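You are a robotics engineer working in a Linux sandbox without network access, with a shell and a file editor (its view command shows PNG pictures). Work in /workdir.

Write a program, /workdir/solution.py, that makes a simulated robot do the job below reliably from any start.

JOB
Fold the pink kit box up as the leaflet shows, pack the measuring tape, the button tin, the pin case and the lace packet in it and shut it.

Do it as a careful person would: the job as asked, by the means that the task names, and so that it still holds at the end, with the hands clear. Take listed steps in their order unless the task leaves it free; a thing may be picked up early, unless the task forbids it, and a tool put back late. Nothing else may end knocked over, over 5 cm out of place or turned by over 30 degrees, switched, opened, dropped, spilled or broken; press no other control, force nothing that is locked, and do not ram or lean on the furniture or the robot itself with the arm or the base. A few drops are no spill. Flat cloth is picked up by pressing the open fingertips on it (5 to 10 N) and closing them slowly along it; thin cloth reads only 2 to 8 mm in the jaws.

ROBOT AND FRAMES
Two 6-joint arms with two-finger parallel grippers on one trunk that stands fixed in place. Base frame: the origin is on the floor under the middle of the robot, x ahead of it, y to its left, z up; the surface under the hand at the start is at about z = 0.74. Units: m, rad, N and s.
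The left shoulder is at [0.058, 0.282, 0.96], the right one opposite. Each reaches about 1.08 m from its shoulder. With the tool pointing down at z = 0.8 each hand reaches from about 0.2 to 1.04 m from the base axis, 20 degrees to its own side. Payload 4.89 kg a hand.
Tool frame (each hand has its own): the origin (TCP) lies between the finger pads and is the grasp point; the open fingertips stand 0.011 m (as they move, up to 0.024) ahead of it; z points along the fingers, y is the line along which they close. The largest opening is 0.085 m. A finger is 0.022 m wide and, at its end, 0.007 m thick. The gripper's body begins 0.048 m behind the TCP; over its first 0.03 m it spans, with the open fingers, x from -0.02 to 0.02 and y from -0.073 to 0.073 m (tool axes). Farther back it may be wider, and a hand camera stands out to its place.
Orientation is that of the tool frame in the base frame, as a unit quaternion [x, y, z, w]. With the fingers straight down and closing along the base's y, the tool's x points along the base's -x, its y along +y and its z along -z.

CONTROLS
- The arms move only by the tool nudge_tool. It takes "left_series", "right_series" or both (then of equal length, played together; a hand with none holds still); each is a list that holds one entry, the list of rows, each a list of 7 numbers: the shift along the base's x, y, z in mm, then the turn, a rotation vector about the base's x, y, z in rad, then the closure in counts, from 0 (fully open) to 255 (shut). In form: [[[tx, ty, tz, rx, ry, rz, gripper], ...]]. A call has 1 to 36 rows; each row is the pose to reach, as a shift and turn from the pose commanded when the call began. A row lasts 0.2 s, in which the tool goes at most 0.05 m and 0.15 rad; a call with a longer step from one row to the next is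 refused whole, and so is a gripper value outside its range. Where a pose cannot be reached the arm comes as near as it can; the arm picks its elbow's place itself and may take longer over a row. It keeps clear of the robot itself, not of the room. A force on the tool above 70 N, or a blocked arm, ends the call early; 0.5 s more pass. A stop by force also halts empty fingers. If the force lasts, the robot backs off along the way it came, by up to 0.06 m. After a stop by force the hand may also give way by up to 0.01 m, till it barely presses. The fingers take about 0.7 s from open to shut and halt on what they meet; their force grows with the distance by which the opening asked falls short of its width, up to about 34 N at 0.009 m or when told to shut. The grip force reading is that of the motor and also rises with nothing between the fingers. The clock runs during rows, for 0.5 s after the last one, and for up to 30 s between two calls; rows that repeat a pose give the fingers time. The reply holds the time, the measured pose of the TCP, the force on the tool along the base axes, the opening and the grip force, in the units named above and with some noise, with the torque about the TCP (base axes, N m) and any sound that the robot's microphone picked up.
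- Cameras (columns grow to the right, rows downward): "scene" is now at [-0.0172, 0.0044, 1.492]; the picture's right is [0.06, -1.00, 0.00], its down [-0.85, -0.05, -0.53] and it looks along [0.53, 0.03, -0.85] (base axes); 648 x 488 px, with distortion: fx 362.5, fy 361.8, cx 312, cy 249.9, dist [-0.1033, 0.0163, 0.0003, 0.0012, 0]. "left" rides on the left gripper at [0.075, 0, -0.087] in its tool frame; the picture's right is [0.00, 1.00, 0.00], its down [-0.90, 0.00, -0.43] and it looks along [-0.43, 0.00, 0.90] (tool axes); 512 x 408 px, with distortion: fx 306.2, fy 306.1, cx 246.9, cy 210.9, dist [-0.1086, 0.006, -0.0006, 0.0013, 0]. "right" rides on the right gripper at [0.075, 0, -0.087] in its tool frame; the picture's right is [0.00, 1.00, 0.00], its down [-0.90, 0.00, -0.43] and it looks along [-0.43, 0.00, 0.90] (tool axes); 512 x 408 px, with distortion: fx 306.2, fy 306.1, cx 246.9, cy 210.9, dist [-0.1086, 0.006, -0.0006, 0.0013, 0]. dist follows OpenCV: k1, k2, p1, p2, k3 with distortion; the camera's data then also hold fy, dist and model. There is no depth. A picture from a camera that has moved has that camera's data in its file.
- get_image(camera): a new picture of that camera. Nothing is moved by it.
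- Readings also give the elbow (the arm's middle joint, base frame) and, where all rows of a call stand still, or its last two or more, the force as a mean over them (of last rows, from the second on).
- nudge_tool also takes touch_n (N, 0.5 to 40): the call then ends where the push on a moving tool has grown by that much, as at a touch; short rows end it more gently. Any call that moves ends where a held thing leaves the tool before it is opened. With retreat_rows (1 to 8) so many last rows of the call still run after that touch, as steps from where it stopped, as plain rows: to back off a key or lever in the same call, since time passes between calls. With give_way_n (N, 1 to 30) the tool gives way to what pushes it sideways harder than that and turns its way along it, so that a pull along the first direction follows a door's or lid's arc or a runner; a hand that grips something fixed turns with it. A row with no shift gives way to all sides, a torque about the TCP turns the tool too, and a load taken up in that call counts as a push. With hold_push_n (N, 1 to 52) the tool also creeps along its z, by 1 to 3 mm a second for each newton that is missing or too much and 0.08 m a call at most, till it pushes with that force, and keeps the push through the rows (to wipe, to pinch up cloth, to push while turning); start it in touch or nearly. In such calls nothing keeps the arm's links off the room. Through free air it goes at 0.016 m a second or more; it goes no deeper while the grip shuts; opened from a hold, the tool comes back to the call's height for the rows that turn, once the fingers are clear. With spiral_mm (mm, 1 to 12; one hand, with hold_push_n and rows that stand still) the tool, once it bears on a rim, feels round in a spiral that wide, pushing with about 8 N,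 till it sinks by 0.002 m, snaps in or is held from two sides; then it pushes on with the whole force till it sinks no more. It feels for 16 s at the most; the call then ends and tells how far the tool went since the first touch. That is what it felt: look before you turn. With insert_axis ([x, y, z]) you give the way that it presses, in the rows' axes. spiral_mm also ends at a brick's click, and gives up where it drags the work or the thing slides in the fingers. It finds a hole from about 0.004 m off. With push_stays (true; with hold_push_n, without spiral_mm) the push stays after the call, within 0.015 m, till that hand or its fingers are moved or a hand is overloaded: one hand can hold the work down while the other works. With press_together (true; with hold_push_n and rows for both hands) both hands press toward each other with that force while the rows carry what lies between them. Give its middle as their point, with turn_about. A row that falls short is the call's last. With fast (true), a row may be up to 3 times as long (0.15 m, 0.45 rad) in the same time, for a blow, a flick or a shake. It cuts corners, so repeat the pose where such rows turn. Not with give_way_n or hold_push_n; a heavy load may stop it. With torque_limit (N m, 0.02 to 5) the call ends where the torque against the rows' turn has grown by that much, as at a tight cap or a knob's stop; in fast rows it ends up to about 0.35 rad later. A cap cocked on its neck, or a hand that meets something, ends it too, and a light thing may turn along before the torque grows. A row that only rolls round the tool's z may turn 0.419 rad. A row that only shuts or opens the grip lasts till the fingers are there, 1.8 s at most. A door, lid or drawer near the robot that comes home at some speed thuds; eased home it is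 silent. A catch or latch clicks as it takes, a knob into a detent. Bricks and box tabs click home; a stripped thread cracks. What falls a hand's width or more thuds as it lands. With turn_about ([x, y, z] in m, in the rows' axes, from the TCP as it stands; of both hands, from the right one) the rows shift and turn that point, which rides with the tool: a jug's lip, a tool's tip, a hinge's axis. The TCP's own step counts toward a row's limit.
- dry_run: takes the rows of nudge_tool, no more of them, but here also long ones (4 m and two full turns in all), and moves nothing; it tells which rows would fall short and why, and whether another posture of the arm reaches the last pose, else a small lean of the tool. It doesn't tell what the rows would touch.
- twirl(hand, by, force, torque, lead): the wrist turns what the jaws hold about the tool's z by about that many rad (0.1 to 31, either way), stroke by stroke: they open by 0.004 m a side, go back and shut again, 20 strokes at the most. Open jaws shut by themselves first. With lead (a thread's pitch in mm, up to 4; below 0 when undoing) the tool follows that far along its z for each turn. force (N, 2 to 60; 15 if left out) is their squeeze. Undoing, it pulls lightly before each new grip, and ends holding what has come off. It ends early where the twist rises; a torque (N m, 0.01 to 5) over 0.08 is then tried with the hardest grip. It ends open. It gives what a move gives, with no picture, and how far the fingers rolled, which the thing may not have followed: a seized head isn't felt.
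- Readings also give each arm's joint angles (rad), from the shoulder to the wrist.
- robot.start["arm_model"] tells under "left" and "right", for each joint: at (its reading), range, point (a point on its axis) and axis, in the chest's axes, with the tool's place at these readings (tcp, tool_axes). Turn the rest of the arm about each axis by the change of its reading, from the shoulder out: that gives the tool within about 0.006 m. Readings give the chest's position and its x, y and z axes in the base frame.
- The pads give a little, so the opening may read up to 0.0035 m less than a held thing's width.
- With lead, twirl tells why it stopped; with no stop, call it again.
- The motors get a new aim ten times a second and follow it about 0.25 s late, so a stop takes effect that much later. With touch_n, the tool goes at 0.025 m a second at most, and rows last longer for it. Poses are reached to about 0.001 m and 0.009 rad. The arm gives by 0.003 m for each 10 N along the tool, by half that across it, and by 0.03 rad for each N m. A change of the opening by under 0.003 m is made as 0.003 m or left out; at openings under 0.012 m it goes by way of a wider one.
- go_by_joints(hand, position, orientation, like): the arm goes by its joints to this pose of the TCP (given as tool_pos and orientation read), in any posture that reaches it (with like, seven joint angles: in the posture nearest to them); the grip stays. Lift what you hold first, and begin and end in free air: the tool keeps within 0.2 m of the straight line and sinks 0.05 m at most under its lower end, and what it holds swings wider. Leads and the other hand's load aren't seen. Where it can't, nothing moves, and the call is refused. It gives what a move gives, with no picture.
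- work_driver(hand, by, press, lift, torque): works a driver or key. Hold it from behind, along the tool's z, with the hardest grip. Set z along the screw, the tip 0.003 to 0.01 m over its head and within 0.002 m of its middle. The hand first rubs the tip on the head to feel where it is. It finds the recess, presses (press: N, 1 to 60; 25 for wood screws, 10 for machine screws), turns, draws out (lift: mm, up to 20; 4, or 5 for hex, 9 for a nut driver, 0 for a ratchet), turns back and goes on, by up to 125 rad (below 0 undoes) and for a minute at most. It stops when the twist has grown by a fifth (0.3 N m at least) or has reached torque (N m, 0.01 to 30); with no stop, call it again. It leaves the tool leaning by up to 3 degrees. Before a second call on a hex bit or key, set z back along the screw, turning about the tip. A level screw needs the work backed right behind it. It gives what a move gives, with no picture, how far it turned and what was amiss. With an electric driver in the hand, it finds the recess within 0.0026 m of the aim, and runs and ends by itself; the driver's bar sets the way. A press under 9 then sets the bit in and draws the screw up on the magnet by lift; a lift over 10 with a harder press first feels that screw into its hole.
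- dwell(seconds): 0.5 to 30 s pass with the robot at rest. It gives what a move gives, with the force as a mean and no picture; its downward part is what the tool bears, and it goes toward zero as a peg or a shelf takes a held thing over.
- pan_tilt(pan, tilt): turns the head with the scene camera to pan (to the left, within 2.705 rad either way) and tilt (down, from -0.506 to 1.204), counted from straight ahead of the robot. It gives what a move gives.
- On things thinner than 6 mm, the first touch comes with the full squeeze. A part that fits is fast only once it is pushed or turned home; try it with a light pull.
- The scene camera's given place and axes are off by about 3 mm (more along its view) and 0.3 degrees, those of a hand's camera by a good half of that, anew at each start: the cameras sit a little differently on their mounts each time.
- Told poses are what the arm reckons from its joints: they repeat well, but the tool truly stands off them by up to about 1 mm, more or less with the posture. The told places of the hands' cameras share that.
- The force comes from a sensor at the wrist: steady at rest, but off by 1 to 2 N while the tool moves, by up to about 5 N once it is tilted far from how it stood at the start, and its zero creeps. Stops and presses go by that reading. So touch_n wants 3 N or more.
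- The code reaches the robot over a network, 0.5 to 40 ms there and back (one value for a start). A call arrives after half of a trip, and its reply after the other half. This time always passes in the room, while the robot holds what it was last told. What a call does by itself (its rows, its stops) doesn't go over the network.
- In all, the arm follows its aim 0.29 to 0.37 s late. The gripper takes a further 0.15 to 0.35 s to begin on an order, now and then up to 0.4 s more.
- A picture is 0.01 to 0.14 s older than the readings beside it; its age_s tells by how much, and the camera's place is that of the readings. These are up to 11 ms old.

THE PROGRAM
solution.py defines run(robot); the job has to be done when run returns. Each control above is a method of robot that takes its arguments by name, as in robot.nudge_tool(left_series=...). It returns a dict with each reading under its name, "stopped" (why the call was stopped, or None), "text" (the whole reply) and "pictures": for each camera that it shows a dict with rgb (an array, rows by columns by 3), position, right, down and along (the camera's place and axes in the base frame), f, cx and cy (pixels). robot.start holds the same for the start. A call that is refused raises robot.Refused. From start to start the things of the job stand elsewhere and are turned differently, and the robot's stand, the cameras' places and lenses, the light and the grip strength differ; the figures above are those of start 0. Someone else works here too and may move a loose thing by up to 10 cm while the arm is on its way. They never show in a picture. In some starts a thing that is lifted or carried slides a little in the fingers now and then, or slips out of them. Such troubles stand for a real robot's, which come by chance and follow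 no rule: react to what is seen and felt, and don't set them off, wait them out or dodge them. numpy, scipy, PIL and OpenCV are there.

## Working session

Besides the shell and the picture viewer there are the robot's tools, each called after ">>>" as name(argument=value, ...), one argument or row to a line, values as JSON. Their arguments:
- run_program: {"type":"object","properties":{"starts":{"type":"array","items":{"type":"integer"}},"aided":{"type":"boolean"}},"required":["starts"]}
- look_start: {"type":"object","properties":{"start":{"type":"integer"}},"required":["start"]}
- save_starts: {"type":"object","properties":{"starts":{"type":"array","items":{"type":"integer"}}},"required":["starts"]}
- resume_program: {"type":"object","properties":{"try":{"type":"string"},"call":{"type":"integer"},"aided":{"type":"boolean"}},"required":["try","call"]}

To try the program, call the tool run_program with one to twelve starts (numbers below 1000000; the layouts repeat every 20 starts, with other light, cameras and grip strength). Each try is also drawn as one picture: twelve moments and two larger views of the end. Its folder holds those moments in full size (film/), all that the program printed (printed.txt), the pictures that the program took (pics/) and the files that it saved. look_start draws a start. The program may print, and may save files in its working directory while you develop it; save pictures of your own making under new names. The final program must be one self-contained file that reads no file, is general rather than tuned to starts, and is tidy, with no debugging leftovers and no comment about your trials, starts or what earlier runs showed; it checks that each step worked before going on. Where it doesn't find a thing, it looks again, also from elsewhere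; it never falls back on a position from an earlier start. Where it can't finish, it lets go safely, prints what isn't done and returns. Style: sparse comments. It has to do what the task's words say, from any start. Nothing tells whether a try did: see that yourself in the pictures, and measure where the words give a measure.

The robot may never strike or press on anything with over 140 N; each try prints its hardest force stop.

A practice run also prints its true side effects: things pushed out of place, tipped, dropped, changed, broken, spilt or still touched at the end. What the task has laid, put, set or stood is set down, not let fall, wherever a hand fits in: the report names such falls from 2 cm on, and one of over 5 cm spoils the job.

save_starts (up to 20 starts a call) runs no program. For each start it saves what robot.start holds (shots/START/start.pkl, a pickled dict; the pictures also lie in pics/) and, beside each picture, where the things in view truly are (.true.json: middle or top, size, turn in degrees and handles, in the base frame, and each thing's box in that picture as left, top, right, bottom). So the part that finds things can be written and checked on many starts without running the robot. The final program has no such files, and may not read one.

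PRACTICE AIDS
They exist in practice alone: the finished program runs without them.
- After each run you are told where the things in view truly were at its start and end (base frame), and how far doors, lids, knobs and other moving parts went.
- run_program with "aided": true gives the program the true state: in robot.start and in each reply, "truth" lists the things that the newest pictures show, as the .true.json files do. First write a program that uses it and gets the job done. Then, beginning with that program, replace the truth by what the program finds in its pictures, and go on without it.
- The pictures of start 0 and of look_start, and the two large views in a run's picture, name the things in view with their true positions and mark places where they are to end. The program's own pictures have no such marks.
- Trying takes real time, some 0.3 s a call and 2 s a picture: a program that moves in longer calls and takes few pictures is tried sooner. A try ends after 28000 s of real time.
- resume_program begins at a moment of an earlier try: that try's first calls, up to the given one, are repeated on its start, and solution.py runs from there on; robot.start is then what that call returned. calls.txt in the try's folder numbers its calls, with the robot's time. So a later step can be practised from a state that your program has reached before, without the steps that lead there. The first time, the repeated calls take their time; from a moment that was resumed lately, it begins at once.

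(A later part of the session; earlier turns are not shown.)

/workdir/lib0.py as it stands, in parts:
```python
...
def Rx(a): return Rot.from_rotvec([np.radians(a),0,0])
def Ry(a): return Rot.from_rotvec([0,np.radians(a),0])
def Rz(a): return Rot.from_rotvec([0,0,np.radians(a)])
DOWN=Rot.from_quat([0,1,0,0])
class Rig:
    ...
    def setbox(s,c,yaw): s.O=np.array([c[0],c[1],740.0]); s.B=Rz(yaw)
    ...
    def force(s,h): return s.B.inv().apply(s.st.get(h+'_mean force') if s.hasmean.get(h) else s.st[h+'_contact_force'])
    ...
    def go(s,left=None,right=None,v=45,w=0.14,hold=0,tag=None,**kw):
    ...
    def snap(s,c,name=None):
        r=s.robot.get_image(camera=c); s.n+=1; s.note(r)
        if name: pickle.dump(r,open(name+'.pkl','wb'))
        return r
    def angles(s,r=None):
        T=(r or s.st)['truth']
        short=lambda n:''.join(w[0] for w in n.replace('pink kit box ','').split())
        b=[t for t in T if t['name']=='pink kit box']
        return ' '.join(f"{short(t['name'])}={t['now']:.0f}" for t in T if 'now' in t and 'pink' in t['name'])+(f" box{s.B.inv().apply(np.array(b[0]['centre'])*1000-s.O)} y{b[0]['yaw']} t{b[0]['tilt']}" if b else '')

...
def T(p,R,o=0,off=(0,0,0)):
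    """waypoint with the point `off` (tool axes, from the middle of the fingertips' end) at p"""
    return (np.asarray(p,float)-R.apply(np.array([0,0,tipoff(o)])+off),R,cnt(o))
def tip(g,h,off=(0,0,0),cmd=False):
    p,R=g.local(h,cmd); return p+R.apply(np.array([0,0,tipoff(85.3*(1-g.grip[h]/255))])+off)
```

>>> run_program(
  starts=[0],
  aided=true,
)

```text
start 0: the program ran to its end; ended at 76 s after 27 calls; force stops 0; side effects: kit box is still touched; picture: runs/004_start0/film.png
truly, at the start (base frame, m): pink kit box middle [0.457, 0.212, 0.741], turned 5.0 degrees; measuring tape middle [0.346, -0.138, 0.752], turned -74.0 degrees; pink kit box inside top [0.456, 0.214, 0.743], turned 5.0 degrees; button tin middle [0.424, -0.147, 0.754], turned -102.0 degrees; pin case middle [0.498, -0.147, 0.753], turned -90.0 degrees; lace packet middle [0.572, -0.154, 0.752], turned -97.0 degrees; pink kit box right side middle [0.572, 0.222, 0.741], turned to 0.0 degrees (shut 90.0, open 0.0); pink kit box right back ear middle [0.562, 0.327, 0.741], turned to 0.0 degrees (shut 90.0, open 0.0); box leaflet middle [0.796, 0.115, 0.873], turned -98.0 degrees; pink kit box right front ear middle [0.581, 0.115, 0.741], turned to -0.0 degrees (shut 90.0, open 0.0); pink kit box right lid wing middle [0.543, 0.43, 0.741], turned to 0.0 degrees (shut 90.0, open 0.0); folded yellow t-shirt middle [0.612, -0.445, 0.771], turned -89.0 degrees; pink kit box back wall middle [0.447, 0.317, 0.741], turned to -0.0 degrees (shut 90.0, open 0.0); notions tray middle [0.46, -0.146, 0.745], turned -94.0 degrees; folded yellow t-shirt middle [0.622, -0.441, 0.75], turned -91.0 degrees; pink kit box front wall middle [0.466, 0.107, 0.741], turned to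 -0.0 degrees (shut 90.0, open 0.0)
truly, at the end (base frame, m): pink kit box middle [0.461, 0.213, 0.741], turned 6.0 degrees; measuring tape middle [0.346, -0.138, 0.752], turned -74.0 degrees; pink kit box inside top [0.461, 0.215, 0.743], turned 6.0 degrees; button tin middle [0.424, -0.147, 0.754], turned -102.0 degrees; pin case middle [0.498, -0.147, 0.753], turned -90.0 degrees; lace packet middle [0.572, -0.154, 0.752], turned -97.0 degrees; pink kit box back wall middle [0.45, 0.318, 0.741], turned to 0.0 degrees (shut 90.0, open 0.0); pink kit box left side middle [0.346, 0.201, 0.742], turned to 0.1 degrees (shut 90.0, open 0.0); pink kit box left front ear middle [0.358, 0.094, 0.742], turned to -0.0 degrees (shut 90.0, open 0.0); pink kit box left back ear middle [0.335, 0.306, 0.742], turned to 0.0 degrees (shut 90.0, open 0.0); pink kit box right back ear middle [0.565, 0.33, 0.742], turned to 0.0 degrees (shut 90.0, open 0.0); pink kit box right side middle [0.576, 0.226, 0.742], turned to 0.0 degrees (shut 90.0, open 0.0); pink kit box lid middle [0.439, 0.418, 0.741], turned to -0.0 degrees (shut 90.0, open 0.0); pink kit box front wall middle [0.472, 0.108, 0.741], turned to -0.0 degrees (shut 90.0, open 0.0); pink kit box left lid wing middle [0.334, 0.41, 0.741], turned to 0.0 degrees (shut 90.0, open 0.0); pink kit box right lid wing middle [0.544, 0.433, 0.741], turned to 0.0 degrees (shut 90.0, open 0.0)
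truly, parts that move: pink kit box right side turns from 90 (shut) to 0 (open) degrees: 0 at the start, 0 to 0 on the way, 0 at the end; pink kit box right back ear turns from 90 (shut) to 0 (open) degrees: 0 at the start, 0 to 0 on the way, 0 at the end; pink kit box right front ear turns from 90 (shut) to 0 (open) degrees: -0 at the start, -0 to -0 on the way, -0 at the end; pink kit box right lid wing turns from 90 (shut) to 0 (open) degrees: 0 at the start, 0 to 0 on the way, 0 at the end; pink kit box back wall turns from 90 (shut) to 0 (open) degrees: -0 at the start, -0 to -0 on the way, 0 at the end; pink kit box front wall turns from 90 (shut) to 0 (open) degrees: -0 at the start, -0 to -0 on the way, -0 at the end; pink kit box left side turns from 90 (shut) to 0 (open) degrees: 0 at the start, 0 to 0.1 on the way, 0.1 at the end; pink kit box left front ear turns from 90 (shut) to 0 (open) degrees: -0 at the start, -0 to -0 on the way, -0 at the end
.6  -30.3   24.1] F[0.  0.1 1.5] o0.0
[-157.7  -30.3   -0.2]
6 edge r p[-140.6  -30.    24.6] F[-1.3 -0.7  0.7] o0.0
[-140.7  -30.     0.3]
7 arc 0 r p[-140.5  -29.9   24.6] F[-1.3 -0.6  0.3] o0.0
      bw=0 ls=0 lfe=0 lbe=0 rbe=0 rs=0 l=-0 fw=0 llw=0 rlw=0 box[4.6 0.6 1. ] y6.0 t0
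8 arc 5 r p[-139.5  -30.    28.7] F[-0.3  0.2 -0. ] o0.0
      bw=0 ls=0 lfe=0 lbe=0 rbe=0 rs=0 l=-0 fw=0 llw=0 rlw=0 box[4.6 0.6 1. ] y6.0 t0
9 arc 10 r p[-139.5  -30.1   32.7] F[-0.1  0.5 -0.2] o0.0
      bw=0 ls=0 lfe=0 lbe=0 rbe=0 rs=0 l=-0 fw=0 llw=0 rlw=0 box[4.6 0.6 1. ] y6.0 t0
10 arc 20 r p[-136.9  -30.2   40.7] F[0.2 0.3 0.1] o0.0
      bw=0 ls=0 lfe=0 lbe=0 rbe=0 rs=0 l=-0 fw=0 llw=0 rlw=0 box[4.6 0.6 1. ] y6.0 t0
11 arc 30 r p[-133.5  -30.3   48.5] F[-0.3  0.1  0. ] o0.0
      bw=0 ls=0 lfe=0 lbe=0 rbe=0 rs=0 l=-0 fw=0 llw=0 rlw=0 box[4.6 0.6 1. ] y6.0 t0
12 arc 45 r p[-125.8  -29.9   58. ] F[-0.   0.1 -0.2] o0.0
      bw=0 ls=0 lfe=0 lbe=0 rbe=0 rs=0 l=-0 fw=0 llw=0 wt=-0 box[4.6 0.6 1. ] y6.0 t0
14 rel r p[-147.4  -30.    58.2] F[0.3 0.  0.2] o0.0
      bw=0 ls=0 lfe=0 lbe=0 rbe=0 rs=0 l=-0 llw=0 fw=0 rlw=0 wt=-0 box[4.6 0.6 1. ] y6.0 t0
16 90 r p[-92.6 -29.6  59. ] F[-0.1  0.2  0.2] o0.0
      bw=0 ls=0 lfe=0 lbe=0 rbe=0 fw=0 rs=0 l=-0 wt=-0 iw=-0 llw=0 box[4.6 0.6 1. ] y6.0 t0
17 rel r p[-132.8  -29.7   59.1] F[ 0.1  0.1 -0.1] o0.0
      bw=0 ls=0 lfe=0 lbe=0 rbe=0 rs=0 l=-0 fw=0 llw=0 rlw=0 wt=-0 box[4.6 0.6 1. ] y6.0 t0
18 over10 r p[-82.5 -29.8  56.1] F[-0.2 -0.1 -0.1] o0.0
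      bw=0 ls=0 lfe=0 lbe=0 rbe=0 fw=0 rs=0 l=-0 wt=-0 iw=-0 llw=0 box[4.6 0.6 1. ] y6.0 t0
      bw=0 ls=0 lfe=0 lbe=0 rbe=0 rs=0 l=-0 fw=0 llw=0 rlw=0 wt=-0 box[4.6 0.6 1. ] y6.0 t0
20 over20 r p[-72.8 -30.4  53.5] F[-0.2  0.1  0.1] o0.0
      bw=0 ls=0 lfe=0 fw=0 lbe=0 rbe=0 wt=-0 rs=0 l=-0 iw=-0 llw=0 box[4.6 0.6 1. ] y6.0 t0
      bw=0 ls=0 lfe=0 lbe=0 rbe=0 rs=0 l=-0 fw=0 llw=0 rlw=0 wt=-0 box[4.6 0.6 1. ] y6.0 t0
22 over30 r p[-62.4 -29.9  50.2] F[-0.2 -0.3  0.1] o0.0
      bw=0 ls=0 lfe=-0 fw=0 lbe=0 rbe=0 wt=-0 rs=0 l=-0 iw=-0 llw=0 box[4.6 0.6 1. ] y6.0 t0
      bw=0 ls=0 lfe=-0 lbe=0 rbe=0 rs=0 l=-0 fw=-0 llw=0 rlw=0 wt=-0 box[4.6 0.6 1. ] y6.0 t0
24 over40 r p[-53.  -30.   47.1] F[-0.   0.2  0. ] o0.0
      bw=0 ls=0 fw=-0 lfe=-0 lbe=0 wt=-0 rbe=0 rs=0 l=-0 iw=-0 llw=0 box[4.6 0.6 1. ] y6.0 t0
      bw=0 ls=0 lfe=-0 lbe=0 rbe=0 rs=0 l=-0 fw=-0 llw=0 rlw=0 wt=-0 box[4.6 0.6 1. ] y6.0 t0
      bw=0 ls=0 lfe=-0 lbe=0 rbe=0 rs=0 l=-0 fw=-0 llw=0 rlw=0 wt=-0 box[4.6 0.6 1. ] y6.0 t0
```

```bash
cd /workdir; head -9 runs/004_start0/printed.txt
```

```text
1 above l p[-0.2 69.1 35.3] F[ 0.4 -0.7  2.3] o0.0 r p[-157.6  -30.5   32.8] F[0.1 0.3 0.2] o0.0
2 hold l p[-0.4 69.2 28.7] F[ 0.2 -1.   2.6] o0.0
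[-0.4 55.3  8.7]
3 press l p[-0.6 69.4 28.3] F[-1.1 -0.9 11.4] o0.0
4 table r p[-157.6  -30.3   24.1] F[0.  0.1 1.5] o0.0
[-157.7  -30.3   -0.2]
6 edge r p[-140.6  -30.    24.6] F[-1.3 -0.7  0.7] o0.0
[-140.7  -30.     0.3]
7 arc 0 r p[-140.5  -29.9   24.6] F[-1.3 -0.6  0.3] o0.0
```

View /workdir/runs/004_start0/film.png

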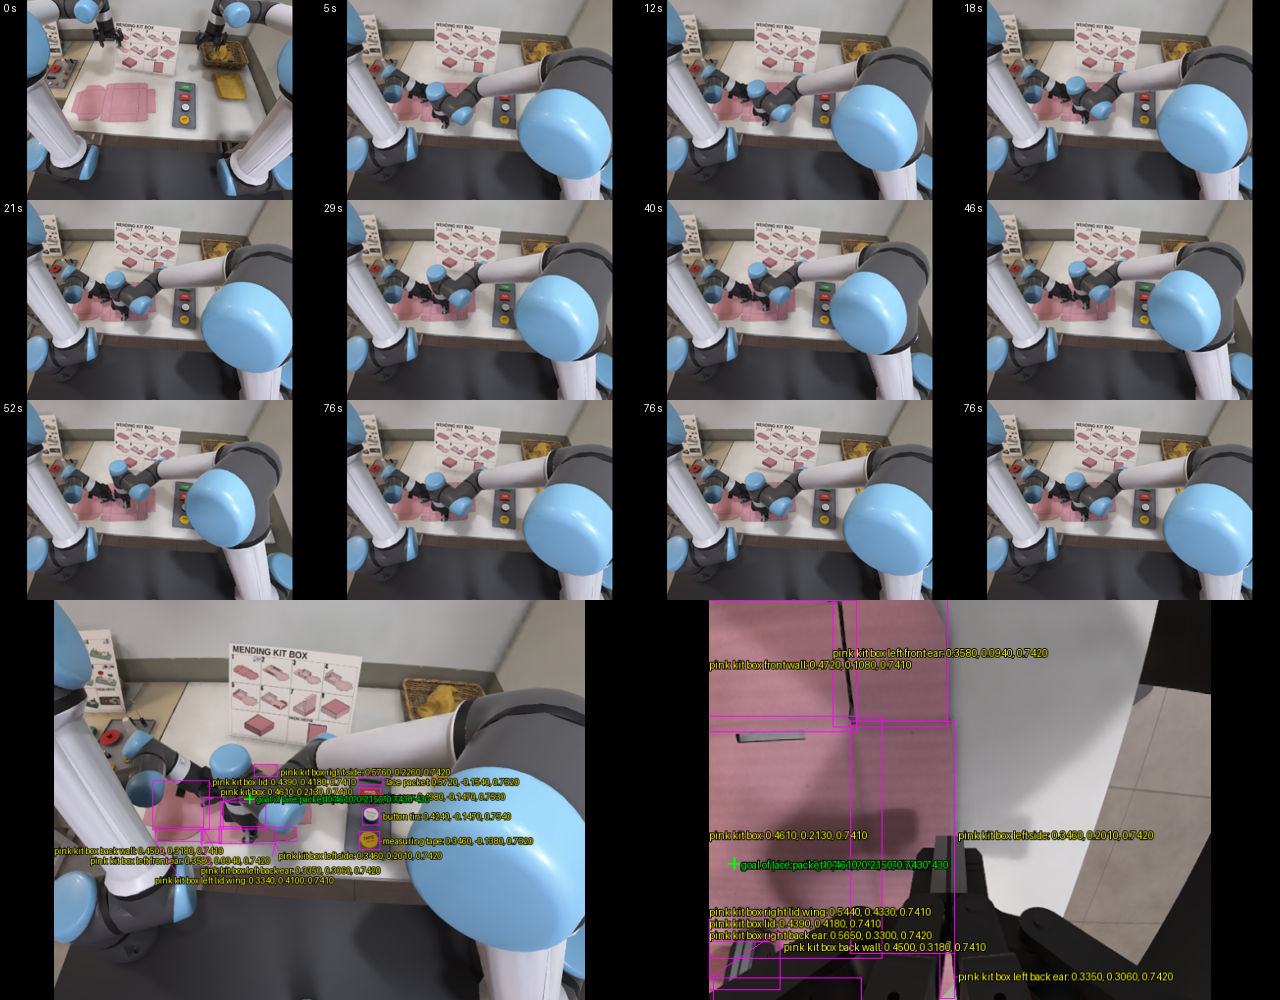

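```bash
cd /workdir; cat > e.py <<'EOF'
def run(robot):
    g=Rig(robot); g.setbox([456.5,212],5.0)
    def rep(t): print(t,'R',tip(g,'right'),g.force('right'),'L',g.force('left'),[x for x in g.angles().split(' ') if x.startswith('ls')],g.angles().split('box')[-1])
    RL=Rx(-35)*Rz(-90)*DOWN
    RR=Rz(90)*DOWN
    g.go(left=[T([10,45,150],RL,80),T([10,45,15],RL,80)],right=[T([-157,-10,150],RR),T([-157,-10,8],RR)])
    g.go(left=[T([10,45,-5],RL,80)],v=3,touch_n=4); print(tip(g,'left'))
    p=tip(g,'left',cmd=True)
    g.go(left=[T(p-[0,0,7],RL,80)],hold=2); rep('press')
    g.go(right=[T([-157,-10,-5],RR)],v=3,touch_n=4); z=tip(g,'right')[2]; rep('table')
    g.go(right=[T([-157,-10,z+0.8],RR)],hold=1)
    for x in [-148,-146,-145,-144,-143]:
        g.go(right=[T([x,-10,z+0.8],RR)],v=3,hold=2); rep('edge')
    x0=-143+48
    for a in [3,6,10,20,30,45]:
        c,s=np.cos(np.radians(a)),np.sin(np.radians(a))
        g.go(right=[T([x0-48*c,-10,z+0.8+47*s],RR)],v=3,hold=2); rep('arc%d'%a)
    g.go(right=[T([x0-55,-10,z+34],RR)],v=10,hold=3); rep('rel')
EOF
cat lib0.py e.py > solution.py
```

```text
(no output)
```

>>> run_program(
  starts=[0],
  aided=true,
)

```text
start 0: the program ran to its end; ended at 28 s after 17 calls; force stops 0; side effects: kit box is still touched; picture: runs/005_start0/film.png
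truly, at the start (base frame, m): pink kit box middle [0.457, 0.212, 0.741], turned 5.0 degrees; measuring tape middle [0.346, -0.138, 0.752], turned -74.0 degrees; pink kit box inside top [0.456, 0.214, 0.743], turned 5.0 degrees; button tin middle [0.424, -0.147, 0.754], turned -102.0 degrees; pin case middle [0.498, -0.147, 0.753], turned -90.0 degrees; lace packet middle [0.572, -0.154, 0.752], turned -97.0 degrees; pink kit box right side middle [0.572, 0.222, 0.741], turned to 0.0 degrees (shut 90.0, open 0.0); pink kit box right back ear middle [0.562, 0.327, 0.741], turned to 0.0 degrees (shut 90.0, open 0.0); box leaflet middle [0.796, 0.115, 0.873], turned -98.0 degrees; pink kit box right front ear middle [0.581, 0.115, 0.741], turned to -0.0 degrees (shut 90.0, open 0.0); pink kit box right lid wing middle [0.543, 0.43, 0.741], turned to 0.0 degrees (shut 90.0, open 0.0); folded yellow t-shirt middle [0.612, -0.445, 0.771], turned -89.0 degrees; pink kit box back wall middle [0.447, 0.317, 0.741], turned to -0.0 degrees (shut 90.0, open 0.0); notions tray middle [0.46, -0.146, 0.745], turned -94.0 degrees; folded yellow t-shirt middle [0.622, -0.441, 0.75], turned -91.0 degrees; pink kit box front wall middle [0.466, 0.107, 0.741], turned to -0.0 degrees (shut 90.0, open 0.0)
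truly, at the end (base frame, m): pink kit box middle [0.457, 0.212, 0.741], turned 5.0 degrees; measuring tape middle [0.346, -0.138, 0.752], turned -74.0 degrees; pink kit box inside top [0.457, 0.214, 0.743], turned 5.0 degrees; button tin middle [0.424, -0.147, 0.754], turned -102.0 degrees; pin case middle [0.498, -0.147, 0.753], turned -90.0 degrees; pink kit box back wall middle [0.447, 0.317, 0.741], turned to 0.0 degrees (shut 90.0, open 0.0); pink kit box left side middle [0.341, 0.201, 0.741], turned to 0.0 degrees (shut 90.0, open 0.0); pink kit box left front ear middle [0.351, 0.094, 0.742], turned to 0.0 degrees (shut 90.0, open 0.0); pink kit box right back ear middle [0.562, 0.327, 0.742], turned to 0.1 degrees (shut 90.0, open 0.0); pink kit box right side middle [0.572, 0.222, 0.742], turned to 0.0 degrees (shut 90.0, open 0.0); pink kit box left back ear middle [0.332, 0.306, 0.742], turned to 0.1 degrees (shut 90.0, open 0.0); pink kit box lid middle [0.438, 0.417, 0.742], turned to -0.0 degrees (shut 90.0, open 0.0); pink kit box front wall middle [0.466, 0.106, 0.741], turned to -0.0 degrees (shut 90.0, open 0.0); pink kit box right lid wing middle [0.543, 0.43, 0.742], turned to 0.0 degrees (shut 90.0, open 0.0); pink kit box wall top middle [0.469, 0.079, 0.742], turned to -0.0 degrees (shut 90.0, open 0.0); pink kit box right front ear middle [0.581, 0.115, 0.742], turned to -0.0 degrees (shut 90.0, open 0.0)
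truly, parts that move: pink kit box right side turns from 90 (shut) to 0 (open) degrees: 0 at the start, 0 to 0.1 on the way, 0 at the end; pink kit box right back ear turns from 90 (shut) to 0 (open) degrees: 0 at the start, 0 to 0.1 on the way, 0.1 at the end; pink kit box right front ear turns from 90 (shut) to 0 (open) degrees: -0 at the start, -0 to -0 on the way, -0 at the end; pink kit box right lid wing turns from 90 (shut) to 0 (open) degrees: 0 at the start, 0 to 0 on the way, 0 at the end; pink kit box back wall turns from 90 (shut) to 0 (open) degrees: -0 at the start, -0 to 0.1 on the way, 0 at the end; pink kit box front wall turns from 90 (shut) to 0 (open) degrees: -0 at the start, -0 to -0 on the way, -0 at the end; pink kit box left side turns from 90 (shut) to 0 (open) degrees: 0 at the start, 0 to 0 on the way, 0 at the end; pink kit box left front ear turns from 90 (shut) to 0 (open) degrees: -0 at the start, -0 to -0 on the way, 0 at the end
[ 9.8 45.   9. ]
  OFF 3 left 5.6 0.003
press R [-157.3  -10.2    8.5] [0.  0.5 0.4] L [-1.3 -3.8 21.2] ['ls=0'] [ 0.5 -0.   1. ] y5.0 t0
table R [-157.6  -10.3   -0.2] [ 0.3 -0.   0.9] L [-0.3 -0.8  5.8] ['ls=0'] [ 0.5 -0.   1. ] y5.0 t0
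edge R [-147.5   -9.6    0.5] [-0.2  0.2  0.4] L [-0.9  1.3  8. ] ['ls=0'] [ 0.5 -0.   1. ] y5.0 t0
edge R [-145.6   -9.4    0.4] [-0.3  0.5  0.2] L [-0.8  1.2  8.1] ['ls=0'] [ 0.5 -0.   1. ] y5.0 t0
edge R [-144.8   -9.8    0.7] [-0.3  0.7  0.6] L [-0.8  1.1  8. ] ['ls=0'] [ 0.5 -0.   1. ] y5.0 t0
edge R [-143.9   -9.4    2.1] [-2.1  0.2  3.5] L [-0.5  1.1  7.8] ['ls=-0'] [ 0.5 -0.   1. ] y5.0 t0
edge R [-143.4   -9.4    2.2] [-2.7  0.1  4.3] L [-0.4  1.1  7.8] ['ls=-0'] [ 0.5 -0.   1. ] y5.0 t0
arc3 R [-142.3   -9.4    3.2] [-0.2  0.6  0.2] L [-0.6  1.   8. ] ['ls=0'] [ 0.5 -0.   1. ] y5.0 t0
arc6 R [-142.5   -9.1    5.2] [-0.1  0.5 -0.2] L [-0.6  1.   8. ] ['ls=0'] [ 0.5 -0.   1. ] y5.0 t0
arc10 R [-141.3   -9.3    8.5] [-0.3  0.4 -0.1] L [-0.6  0.9  8. ] ['ls=0'] [ 0.5 -0.   1. ] y5.0 t0
arc20 R [-139.5   -9.5   16.3] [ 0.6  0.  -0.4] L [-0.6  0.9  8. ] ['ls=0'] [ 0.5 -0.   1. ] y5.0 t0
arc30 R [-135.8   -9.9   24.2] [ 0.2  0.2 -0.3] L [-0.6  0.9  8. ] ['ls=0'] [ 0.5 -0.   1. ] y5.0 t0
arc45 R [-128.5   -9.6   33.5] [-0.2  0.  -0.4] L [-0.5  0.8  7.9] ['ls=0'] [ 0.5 -0.   1. ] y5.0 t0
rel R [-149.3   -9.5   33.5] [0.4 0.1 0. ] L [-0.5  0.8  7.9] ['ls=0'] [ 0.5 -0.   1. ] y5.0 t0
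```

```bash
cd /workdir; cat > e.py <<'EOF'
def run(robot):
    g=Rig(robot); g.setbox([456.5,212],5.0)
    off=(0,42.6,0)
    def rep(t): print(t,'R',tip(g,'right',off),g.force('right'),'L',g.force('left'),[x for x in g.angles().split(' ') if x.startswith('ls')],g.angles().split('box')[-1])
    RL=Rx(-35)*Rz(-90)*DOWN
    RR=Ry(-5)*Rz(90)*DOWN
    print(RR.as_matrix())
    P=lambda x,z:T([x,-10,z],RR,85.3,off)
    g.go(left=[T([30,55,150],RL,60),T([30,55,12],RL,60)],right=[P(-148,150),P(-148,8)])
    g.go(left=[T([30,55,12],RL,60)]*8,hold_push_n=20,push_stays=True); rep('press')
    g.go(right=[P(-148,-5)],v=3,touch_n=4); z=tip(g,'right',off)[2]; rep('table')
    g.go(right=[P(-148,z+0.3)],hold=1)
    for x in [-142,-141,-140,-139,-138,-137]:
        g.go(right=[P(x,z+0.3)],v=3,hold=2); rep('edge')
    x0=-137+48
    for a in [3,6,10,20,30,45]:
        c,s=np.cos(np.radians(a)),np.sin(np.radians(a))
        g.go(right=[P(x0-48*c,z+0.3+47*s)],v=3,hold=2); rep('arc%d'%a)
    g.go(right=[P(x0-55,z+34)],v=10,hold=3); rep('rel')
EOF
cat lib0.py e.py > solution.py
```

```text
(no output)
```

>>> run_program(
  starts=[0],
  aided=true,
)

```text
start 0: the program ran to its end; ended at 28 s after 17 calls; force stops 0; side effects: kit box is still touched; picture: runs/006_start0/film.png
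truly, at the start (base frame, m): pink kit box middle [0.457, 0.212, 0.741], turned 5.0 degrees; measuring tape middle [0.346, -0.138, 0.752], turned -74.0 degrees; pink kit box inside top [0.456, 0.214, 0.743], turned 5.0 degrees; button tin middle [0.424, -0.147, 0.754], turned -102.0 degrees; pin case middle [0.498, -0.147, 0.753], turned -90.0 degrees; lace packet middle [0.572, -0.154, 0.752], turned -97.0 degrees; pink kit box right side middle [0.572, 0.222, 0.741], turned to 0.0 degrees (shut 90.0, open 0.0); pink kit box right back ear middle [0.562, 0.327, 0.741], turned to 0.0 degrees (shut 90.0, open 0.0); box leaflet middle [0.796, 0.115, 0.873], turned -98.0 degrees; pink kit box right front ear middle [0.581, 0.115, 0.741], turned to -0.0 degrees (shut 90.0, open 0.0); pink kit box right lid wing middle [0.543, 0.43, 0.741], turned to 0.0 degrees (shut 90.0, open 0.0); folded yellow t-shirt middle [0.612, -0.445, 0.771], turned -89.0 degrees; pink kit box back wall middle [0.447, 0.317, 0.741], turned to -0.0 degrees (shut 90.0, open 0.0); notions tray middle [0.46, -0.146, 0.745], turned -94.0 degrees; folded yellow t-shirt middle [0.622, -0.441, 0.75], turned -91.0 degrees; pink kit box front wall middle [0.466, 0.107, 0.741], turned to -0.0 degrees (shut 90.0, open 0.0)
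truly, at the end (base frame, m): pink kit box middle [0.458, 0.21, 0.741], turned 5.0 degrees; measuring tape middle [0.346, -0.138, 0.752], turned -74.0 degrees; pink kit box inside top [0.458, 0.211, 0.743], turned 5.0 degrees; button tin middle [0.424, -0.147, 0.754], turned -102.0 degrees; pin case middle [0.498, -0.147, 0.753], turned -90.0 degrees; lace packet middle [0.572, -0.154, 0.752], turned -97.0 degrees; pink kit box left side middle [0.343, 0.199, 0.742], turned to 0.7 degrees (shut 90.0, open 0.0); pink kit box back wall middle [0.448, 0.315, 0.741], turned to 0.1 degrees (shut 90.0, open 0.0); pink kit box right back ear middle [0.563, 0.325, 0.742], turned to 0.1 degrees (shut 90.0, open 0.0); pink kit box right side middle [0.573, 0.22, 0.741], turned to 0.1 degrees (shut 90.0, open 0.0); pink kit box left front ear middle [0.353, 0.092, 0.742], turned to -0.0 degrees (shut 90.0, open 0.0); pink kit box left back ear middle [0.333, 0.304, 0.742], turned to 0.1 degrees (shut 90.0, open 0.0); pink kit box lid middle [0.439, 0.415, 0.742], turned to -0.1 degrees (shut 90.0, open 0.0); pink kit box front wall middle [0.468, 0.104, 0.742], turned to -0.0 degrees (shut 90.0, open 0.0); pink kit box right lid wing middle [0.543, 0.428, 0.742], turned to 0.0 degrees (shut 90.0, open 0.0); pink kit box wall top middle [0.47, 0.077, 0.742], turned to -0.0 degrees (shut 90.0, open 0.0)
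truly, parts that move: pink kit box right side turns from 90 (shut) to 0 (open) degrees: 0 at the start, 0 to 0.1 on the way, 0.1 at the end; pink kit box right back ear turns from 90 (shut) to 0 (open) degrees: 0 at the start, 0 to 0.1 on the way, 0.1 at the end; pink kit box right front ear turns from 90 (shut) to 0 (open) degrees: -0 at the start, -0 to -0 on the way, -0 at the end; pink kit box right lid wing turns from 90 (shut) to 0 (open) degrees: 0 at the start, 0 to 0 on the way, 0 at the end; pink kit box back wall turns from 90 (shut) to 0 (open) degrees: -0 at the start, -0 to 0.1 on the way, 0.1 at the end; pink kit box front wall turns from 90 (shut) to 0 (open) degrees: -0 at the start, -0 to -0 on the way, -0 at the end; pink kit box left side turns from 90 (shut) to 0 (open) degrees: 0 at the start, 0 to 4.7 on the way, 0.7 at the end; pink kit box left front ear turns from 90 (shut) to 0 (open) degrees: -0 at the start, -0 to -0 on the way, -0 at the end
[[-0.  -1.   0.1]
 [-1.   0.   0. ]
 [-0.  -0.1 -1. ]]
press R [-148.7  -10.     8.6] [ 0.   0.4 -0. ] L [-0.7  4.1 15.1] ['ls=0'] [ 0.4 -1.   1. ] y5.0 t0
table R [-148.7   -9.5    0.6] [0.6 0.3 0.6] L [-0.5  5.2 20.3] ['ls=0'] [ 0.3 -2.   1. ] y5.0 t0
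edge R [-141.5  -10.5    1.4] [-0.1  0.4  0. ] L [-0.5  4.9 20.6] ['ls=0'] [ 0.3 -2.   1. ] y5.0 t0
edge R [-140.6  -10.7    0.7] [-0.3  0.5  0.3] L [-0.5  4.7 20.6] ['ls=0'] [ 0.3 -2.   1. ] y5.0 t0
edge R [-139.2  -10.5    0.9] [-0.2  0.5  0. ] L [-0.6  4.6 20.6] ['ls=0'] [ 0.3 -2.   1. ] y5.0 t0
edge R [-138.6  -10.9    1.1] [-0.3  0.4  0.1] L [-0.6  4.5 20.6] ['ls=0'] [ 0.3 -2.   1. ] y5.0 t0
edge R [-138.3  -11.     1.1] [-2.   0.6 -0.1] L [-0.5  4.4 20.5] ['ls=0'] [ 0.3 -2.   1. ] y5.0 t0
edge R [-137.8  -11.1    1.2] [-5.5 -0.2  0.4] L [ 0.   3.9 20.3] ['ls=0'] [ 1.3 -2.1  1. ] y5.0 t0
arc3 R [-137.6  -11.1    2.8] [-3.7 -1.9 -0.7] L [ 0.1  3.8 20.4] ['ls=2'] [ 1.3 -2.1  1. ] y5.0 t0
arc6 R [-137.2  -11.4    5.3] [-4.9 -0.1 -1.4] L [ 0.2  3.3 20.3] ['ls=5'] [ 1.3 -2.1  1. ] y5.0 t0
arc10 R [-135.6  -10.4    8.7] [-0.4  0.3 -0.2] L [-0.4  3.2 20.8] ['ls=1'] [ 1.3 -2.1  1. ] y5.0 t0
arc20 R [-133.7  -10.6   16.5] [ 0.4  0.4 -0.7] L [-0.3  3.1 20.8] ['ls=1'] [ 1.3 -2.1  1. ] y5.0 t0
arc30 R [-130.3  -10.8   23.9] [ 0.1  0.4 -0.1] L [-0.2  3.  20.8] ['ls=1'] [ 1.3 -2.1  1. ] y5.0 t0
arc45 R [-122.1  -10.4   33.7] [-0.2  0.5 -0.3] L [-0.1  3.  20.8] ['ls=1'] [ 1.3 -2.1  1. ] y5.0 t0
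rel R [-143.5  -10.1   34.7] [ 0.1  0.1 -0.3] L [-0.1  2.9 20.8] ['ls=1'] [ 1.3 -2.1  1. ] y5.0 t0
```

```bash
cd /workdir; cat > e.py <<'EOF'
def run(robot):
    g=Rig(robot); g.setbox([456.5,212],5.0)
    off=(0,42.6,0)
    def rep(t): print(t,'R',tip(g,'right',off),g.force('right'),'L',g.force('left'),[x for x in g.angles().split(' ') if x.startswith('ls')],g.angles().split('box')[-1])
    g.go(right=[T([-40,-30,100],Rz(90)*DOWN,85.3,off)])
    for th,ph in [(2,0),(10,0),(20,0),(30,0),(45,0),(5,15),(5,30),(5,45)]:
        R=Rx(ph)*Ry(-th)*Rz(90)*DOWN
        g.go(right=[T([-40,-30,16],R,85.3,off)])
        g.go(right=[T([-40,-30,-5],R,85.3,off)],v=3,touch_n=3); print(th,ph,tip(g,'right',off),g.force('right'))
        g.go(right=[T([-40,-30,25],R,85.3,off)])
    RL=Rx(-35)*Rz(-90)*DOWN
    RR=Ry(-3)*Rz(90)*DOWN
    P=lambda x,z:T([x,-10,z],RR,85.3,off)
    g.go(right=[P(-148,40),P(-148,8)])
    g.go(left=[T([30,55,150],RL,60),T([30,55,11],RL,60)])
    g.go(left=[T([30,55,11],RL,60)]*8,hold_push_n=30,push_stays=True,insert_axis=[0,0,-1]); rep('press')
    g.go(right=[P(-148,-5)],v=3,touch_n=4); z=tip(g,'right',off)[2]; rep('table')
    g.go(right=[P(-148,z-0.3)],hold=1)
    g.go(right=[P(-135,z-0.3)],v=2,touch_n=4); rep('edge'); x0=tip(g,'right',off)[0]+48
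    W=[P(x0-46.3,z-0.3)]
    for a in [8,16,24,32]:
        c,s=np.cos(np.radians(a)),np.sin(np.radians(a))
        W.append(P(x0-46.3*c,z-0.3+46.3*s))
    g.go(right=W,v=10); rep('arc')
    g.go(right=[P(x0-55,z+24)],v=10,hold=3); rep('rel')
EOF
cat lib0.py e.py > solution.py
```

```text
(no output)
```

>>> run_program(
  starts=[0],
  aided=true,
)

```text
start 0: the program ran to its end; ended at 48 s after 33 calls; force stops 0; side effects: kit box is still touched; picture: runs/007_start0/film.png
truly, at the start (base frame, m): pink kit box middle [0.457, 0.212, 0.741], turned 5.0 degrees; measuring tape middle [0.346, -0.138, 0.752], turned -74.0 degrees; pink kit box inside top [0.456, 0.214, 0.743], turned 5.0 degrees; button tin middle [0.424, -0.147, 0.754], turned -102.0 degrees; pin case middle [0.498, -0.147, 0.753], turned -90.0 degrees; lace packet middle [0.572, -0.154, 0.752], turned -97.0 degrees; pink kit box right side middle [0.572, 0.222, 0.741], turned to 0.0 degrees (shut 90.0, open 0.0); pink kit box right back ear middle [0.562, 0.327, 0.741], turned to 0.0 degrees (shut 90.0, open 0.0); box leaflet middle [0.796, 0.115, 0.873], turned -98.0 degrees; pink kit box right front ear middle [0.581, 0.115, 0.741], turned to -0.0 degrees (shut 90.0, open 0.0); pink kit box right lid wing middle [0.543, 0.43, 0.741], turned to 0.0 degrees (shut 90.0, open 0.0); folded yellow t-shirt middle [0.612, -0.445, 0.771], turned -89.0 degrees; pink kit box back wall middle [0.447, 0.317, 0.741], turned to -0.0 degrees (shut 90.0, open 0.0); notions tray middle [0.46, -0.146, 0.745], turned -94.0 degrees; folded yellow t-shirt middle [0.622, -0.441, 0.75], turned -91.0 degrees; pink kit box front wall middle [0.466, 0.107, 0.741], turned to -0.0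 degrees (shut 90.0, open 0.0)
truly, at the end (base frame, m): pink kit box middle [0.457, 0.212, 0.741], turned 5.0 degrees; measuring tape middle [0.346, -0.138, 0.752], turned -74.0 degrees; pink kit box inside top [0.457, 0.214, 0.743], turned 5.0 degrees; button tin middle [0.424, -0.147, 0.754], turned -102.0 degrees; pin case middle [0.498, -0.147, 0.753], turned -90.0 degrees; lace packet middle [0.572, -0.154, 0.752], turned -97.0 degrees; pink kit box left side middle [0.342, 0.202, 0.742], turned to 0.1 degrees (shut 90.0, open 0.0); pink kit box back wall middle [0.447, 0.318, 0.741], turned to 0.1 degrees (shut 90.0, open 0.0); pink kit box right back ear middle [0.562, 0.328, 0.741], turned to 0.1 degrees (shut 90.0, open 0.0); pink kit box left front ear middle [0.351, 0.095, 0.742], turned to 0.0 degrees (shut 90.0, open 0.0); pink kit box right side middle [0.572, 0.223, 0.741], turned to 0.1 degrees (shut 90.0, open 0.0); pink kit box left back ear middle [0.332, 0.307, 0.741], turned to 0.1 degrees (shut 90.0, open 0.0); pink kit box lid middle [0.438, 0.418, 0.742], turned to -0.1 degrees (shut 90.0, open 0.0); pink kit box front wall middle [0.466, 0.107, 0.742], turned to 0.0 degrees (shut 90.0, open 0.0); pink kit box right lid wing middle [0.543, 0.43, 0.741], turned to 0.0 degrees (shut 90.0, open 0.0); pink kit box wall top middle [0.469, 0.08, 0.742], turned to -0.0 degrees (shut 90.0, open 0.0)
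truly, parts that move: pink kit box right side turns from 90 (shut) to 0 (open) degrees: 0 at the start, 0 to 0.1 on the way, 0.1 at the end; pink kit box right back ear turns from 90 (shut) to 0 (open) degrees: 0 at the start, 0 to 0.1 on the way, 0.1 at the end; pink kit box right front ear turns from 90 (shut) to 0 (open) degrees: -0 at the start, -0 to -0 on the way, 0 at the end; pink kit box right lid wing turns from 90 (shut) to 0 (open) degrees: 0 at the start, 0 to 0 on the way, 0 at the end; pink kit box back wall turns from 90 (shut) to 0 (open) degrees: -0 at the start, -0 to 0.1 on the way, 0.1 at the end; pink kit box front wall turns from 90 (shut) to 0 (open) degrees: -0 at the start, -0 to -0 on the way, 0 at the end; pink kit box wall top turns from 90 (shut) to 0 (open) degrees: -0 at the start, -0 to -0 on the way, -0 at the end; pink kit box left side turns from 90 (shut) to 0 (open) degrees: 0 at the start, 0 to 0.1 on the way, 0.1 at the end
2 0 [-40.2 -30.1   3.3] [0.1 0.2 0.9]
10 0 [-39.3 -29.7   4. ] [0.4 1.3 1. ]
20 0 [-40.6 -29.5   4.9] [0.3 1.4 1.4]
30 0 [-39.6 -30.7   5.7] [0.4 2.3 0.5]
45 0 [-40.3 -29.8   7.1] [-0.7  2.5  0.3]
5 15 [-40.3 -30.5   6.3] [0.5 0.9 1.2]
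5 30 [-40.1 -29.6   9. ] [1.3 0.9 0.2]
5 45 [-39.5 -29.9  11.2] [1.1 1.3 0.7]
press R [-148.1  -10.9    8.4] [-0.2  0.1  0.3] L [-1.6 -2.8 24.4] ['ls=0'] [ 0.5 -0.   1. ] y5.0 t0
table R [-148.5  -10.8    0.6] [-0.2  0.5  0. ] L [-1.8 -2.9 30.6] ['ls=0'] [ 0.5 -0.   1. ] y5.0 t0
edge R [-144.9  -10.4    0.6] [-0.4  0.5  0.4] L [-1.8 -3.1 30.4] ['ls=0'] [ 0.5 -0.   1. ] y5.0 t0
arc R [-136.2   -8.9   24.2] [ 0.1  0.2 -0.2] L [-1.7 -2.8 30.6] ['ls=0'] [ 0.5 -0.   1. ] y5.0 t0
rel R [-152.1   -9.4   24.3] [-0.1  0.2  0.3] L [-1.8 -2.8 30.6] ['ls=0'] [ 0.5 -0.   1. ] y5.0 t0
```

```bash
cd /workdir; cat > e.py <<'EOF'
def run(robot):
    g=Rig(robot); g.setbox([456.5,212],5.0)
    off=(0,42.6,0)
    def rep(t): print(t,'R',tip(g,'right',off),g.force('right'),'L',g.force('left'),[x for x in g.angles().split(' ') if x.startswith('ls')],g.angles().split('box')[-1])
    RL=Rx(-35)*Rz(-90)*DOWN
    RR=Ry(-3)*Rz(90)*DOWN
    P=lambda x,z:T([x,-10,z],RR,85.3,off)
    g.go(right=[P(-145,150),P(-145,8)],left=[T([30,55,150],RL,60),T([30,55,11],RL,60)])
    g.go(left=[T([30,55,11],RL,60)]*8,hold_push_n=30,push_stays=True,insert_axis=[0,0,-1]); rep('press')
    g.go(right=[P(-145,-5)],v=3,touch_n=4); z=tip(g,'right',off)[2]; rep('table')
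    g.go(right=[P(-145,z+0.3)],hold=1)
    g.go(right=[P(-135,z+0.3)],v=2,touch_n=4); rep('edge'); x0=tip(g,'right',off)[0]+48
    for L in [46.5,45.5,44.5]:
        W=[P(x0-50,z+5),P(x0-50,z),P(x0-L,z)]
        for a in [8,16,24,32]:
            c,s=np.cos(np.radians(a)),np.sin(np.radians(a))
            W.append(P(x0-L*c,z+L*s))
        g.go(right=W,v=10); rep('arc')
        g.go(right=[P(x0-55,z+24)],v=10,hold=3); rep('rel')
        if g.T['left side']['now']>8: break
    else: return
    g.go(right=[P(x0-55,z+2),P(x0-40,z+2)],v=10,hold=3); rep('under')
    for a in [45,60,90,105,120,135]:
        c,s=np.cos(np.radians(a)),np.sin(np.radians(a))
        g.go(right=[P(x0-36*c-1.5*s,1.5+36*s-1.5*c)],v=10,hold=2); rep('push%d'%a)
        g.go(right=[P(x0-36*c-1.5*s-25*s,1.5+36*s-1.5*c-20*max(c,0))],v=10,hold=2); rep('   rel')
    robot.dwell(seconds=20)
    g.snap('scene','s1');print('     ',g.angles())
EOF
cat lib0.py e.py > solution.py
```

```text
(no output)
```

>>> run_program(
  starts=[0],
  aided=true,
)

```text
start 0: the program ran to its end; ended at 22 s after 11 calls; force stops 0; side effects: kit box is still touched; picture: runs/008_start0/film.png
truly, at the start (base frame, m): pink kit box middle [0.457, 0.212, 0.741], turned 5.0 degrees; measuring tape middle [0.346, -0.138, 0.752], turned -74.0 degrees; pink kit box inside top [0.456, 0.214, 0.743], turned 5.0 degrees; button tin middle [0.424, -0.147, 0.754], turned -102.0 degrees; pin case middle [0.498, -0.147, 0.753], turned -90.0 degrees; lace packet middle [0.572, -0.154, 0.752], turned -97.0 degrees; pink kit box right side middle [0.572, 0.222, 0.741], turned to 0.0 degrees (shut 90.0, open 0.0); pink kit box right back ear middle [0.562, 0.327, 0.741], turned to 0.0 degrees (shut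 90.0, open 0.0); box leaflet middle [0.796, 0.115, 0.873], turned -98.0 degrees; pink kit box right front ear middle [0.581, 0.115, 0.741], turned to -0.0 degrees (shut 90.0, open 0.0); pink kit box right lid wing middle [0.543, 0.43, 0.741], turned to 0.0 degrees (shut 90.0, open 0.0); folded yellow t-shirt middle [0.612, -0.445, 0.771], turned -89.0 degrees; pink kit box back wall middle [0.447, 0.317, 0.741], turned to -0.0 degrees (shut 90.0, open 0.0); notions tray middle [0.46, -0.146, 0.745], turned -94.0 degrees; folded yellow t-shirt middle [0.622, -0.441, 0.75], turned -91.0 degrees; pink kit box front wall middle [0.466, 0.107, 0.741], turned to -0.0 degrees (shut 90.0, open 0.0)
truly, at the end (base frame, m): pink kit box middle [0.458, 0.212, 0.741], turned 6.0 degrees; measuring tape middle [0.346, -0.138, 0.752], turned -74.0 degrees; pink kit box inside top [0.458, 0.214, 0.743], turned 6.0 degrees; button tin middle [0.424, -0.147, 0.754], turned -102.0 degrees; pin case middle [0.498, -0.147, 0.753], turned -90.0 degrees; lace packet middle [0.572, -0.154, 0.752], turned -97.0 degrees; pink kit box left side middle [0.343, 0.201, 0.743], turned to 3.4 degrees (shut 90.0, open 0.0); pink kit box back wall middle [0.448, 0.318, 0.741], turned to 0.2 degrees (shut 90.0, open 0.0); pink kit box right back ear middle [0.563, 0.328, 0.742], turned to 0.1 degrees (shut 90.0, open 0.0); pink kit box left front ear middle [0.353, 0.094, 0.743], turned to -0.0 degrees (shut 90.0, open 0.0); pink kit box right side middle [0.573, 0.223, 0.742], turned to 0.1 degrees (shut 90.0, open 0.0); pink kit box left back ear middle [0.333, 0.306, 0.743], turned to 0.1 degrees (shut 90.0, open 0.0); pink kit box lid middle [0.438, 0.418, 0.742], turned to -0.2 degrees (shut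 90.0, open 0.0); pink kit box front wall middle [0.468, 0.107, 0.742], turned to 0.0 degrees (shut 90.0, open 0.0); pink kit box right lid wing middle [0.543, 0.431, 0.742], turned to 0.0 degrees (shut 90.0, open 0.0); pink kit box wall top middle [0.471, 0.08, 0.742], turned to -0.0 degrees (shut 90.0, open 0.0)
truly, parts that move: pink kit box right side turns from 90 (shut) to 0 (open) degrees: 0 at the start, 0 to 0.1 on the way, 0.1 at the end; pink kit box right back ear turns from 90 (shut) to 0 (open) degrees: 0 at the start, 0 to 0.1 on the way, 0.1 at the end; pink kit box right front ear turns from 90 (shut) to 0 (open) degrees: -0 at the start, -0 to -0 on the way, -0 at the end; pink kit box right lid wing turns from 90 (shut) to 0 (open) degrees: 0 at the start, 0 to 0 on the way, 0 at the end; pink kit box back wall turns from 90 (shut) to 0 (open) degrees: -0 at the start, -0 to 0.2 on the way, 0.2 at the end; pink kit box front wall turns from 90 (shut) to 0 (open) degrees: -0 at the start, -0 to -0 on the way, 0 at the end; pink kit box left side turns from 90 (shut) to 0 (open) degrees: 0 at the start, 0 to 3.4 on the way, 3.4 at the end; pink kit box left front ear turns from 90 (shut) to 0 (open) degrees: -0 at the start, -0 to -0 on the way, -0 at the end
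press R [-145.6  -10.6    8.6] [0.1 0.3 0.1] L [-1.5 -2.1 23.8] ['ls=0'] [ 0.5 -0.   1. ] y5.0 t0
table R [-146.2  -10.6    0.5] [0.  0.4 0.4] L [-2.9 -2.8 31. ] ['ls=0'] [ 0.5 -0.   1. ] y5.0 t0
edge R [-138.6   -9.5    0.6] [-0.5  0.8  0.3] L [-0.9 -2.9 31. ] ['ls=0'] [ 0.5 -0.   1. ] y5.0 t0
arc R [-130.4  -10.2   25.4] [ 0.   0.5 -0.3] L [-1.4 -3.1 30.8] ['ls=0'] [ 0.5 -0.   1. ] y5.0 t0
rel R [-145.7  -10.2   24.3] [0.5 0.1 0.1] L [-1.6 -2.9 30.9] ['ls=0'] [ 0.5 -0.   1. ] y5.0 t0
arc R [-129.4   -9.8   24.8] [ 0.   0.1 -0.3] L [-0.8 -2.7 30.6] ['ls=0'] [ 0.5 -0.   1. ] y5.0 t0
rel R [-145.6  -10.1   24.3] [ 0.1 -0.1 -0.1] L [-1.1 -2.8 30.8] ['ls=0'] [ 0.5 -0.   1. ] y5.0 t0
arc R [-128.   -10.3   24.5] [-0.   0.6  0.2] L [-0.6 -2.4 30.7] ['ls=3'] [ 1.5 -0.1  1. ] y6.0 t0
rel R [-145.2  -10.5   25.1] [ 0.7  0.2 -0.3] L [-0.3 -2.7 30.4] ['ls=3'] [ 1.5 -0.1  1. ] y6.0 t0
```

```bash
cd /workdir; cat > e.py <<'EOF'
def run(robot):
    g=Rig(robot); g.setbox([456.5,212],5.0)
    RL=Rx(-35)*Rz(-90)*DOWN
    g.go(left=[T([0,65,150],RL,60),T([0,65,11],RL,60)])
    g.go(left=[T([0,65,11],RL,60)]*8,hold_push_n=30,push_stays=True,insert_axis=[0,0,-1])
    for name,sg,RR,o,off in [('left side',-1,Ry(-2.6)*Rz(90)*DOWN,85.3,(0,42.6,0)),('right side',1,DOWN,0,(11,0,0))]:
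        def rep(t): print(t,tip(g,'right',off),g.force('right'),g.T[name]['now'],round(48*np.sin(np.radians(g.T[name]['now'])),1))
        P=lambda x,z:T([sg*x,-20,z],RR,o,off)
        g.go(right=[P(145,100),P(145,8)])
        g.go(right=[P(145,-5)],v=3,touch_n=4); z=tip(g,'right',off)[2]; rep('table')
        g.go(right=[P(145,z+0.4)],hold=1)
        g.go(right=[P(135,z+0.4)],v=2,touch_n=4); rep('edge'); x=abs(tip(g,'right',off)[0])
        g.go(right=[P(x,z-0.3),P(x-2,z-0.3)],hold=2); rep('push')
        x0=x-48; L=46
        for a in [3,6,9,12,15,20,25,30]:
            c,s=np.cos(np.radians(a)),np.sin(np.radians(a))
            g.go(right=[P(x0+L*c,z+48*s)]); rep('arc%d'%a)
            if a>5 and abs(g.force('right')[0])<1: break
        g.go(right=[P(x0+55,z+24)],v=10,hold=3); rep('rel')
        g.go(right=[P(145,100)])
EOF
cat lib0.py e.py > solution.py
```

```text
(no output)
```

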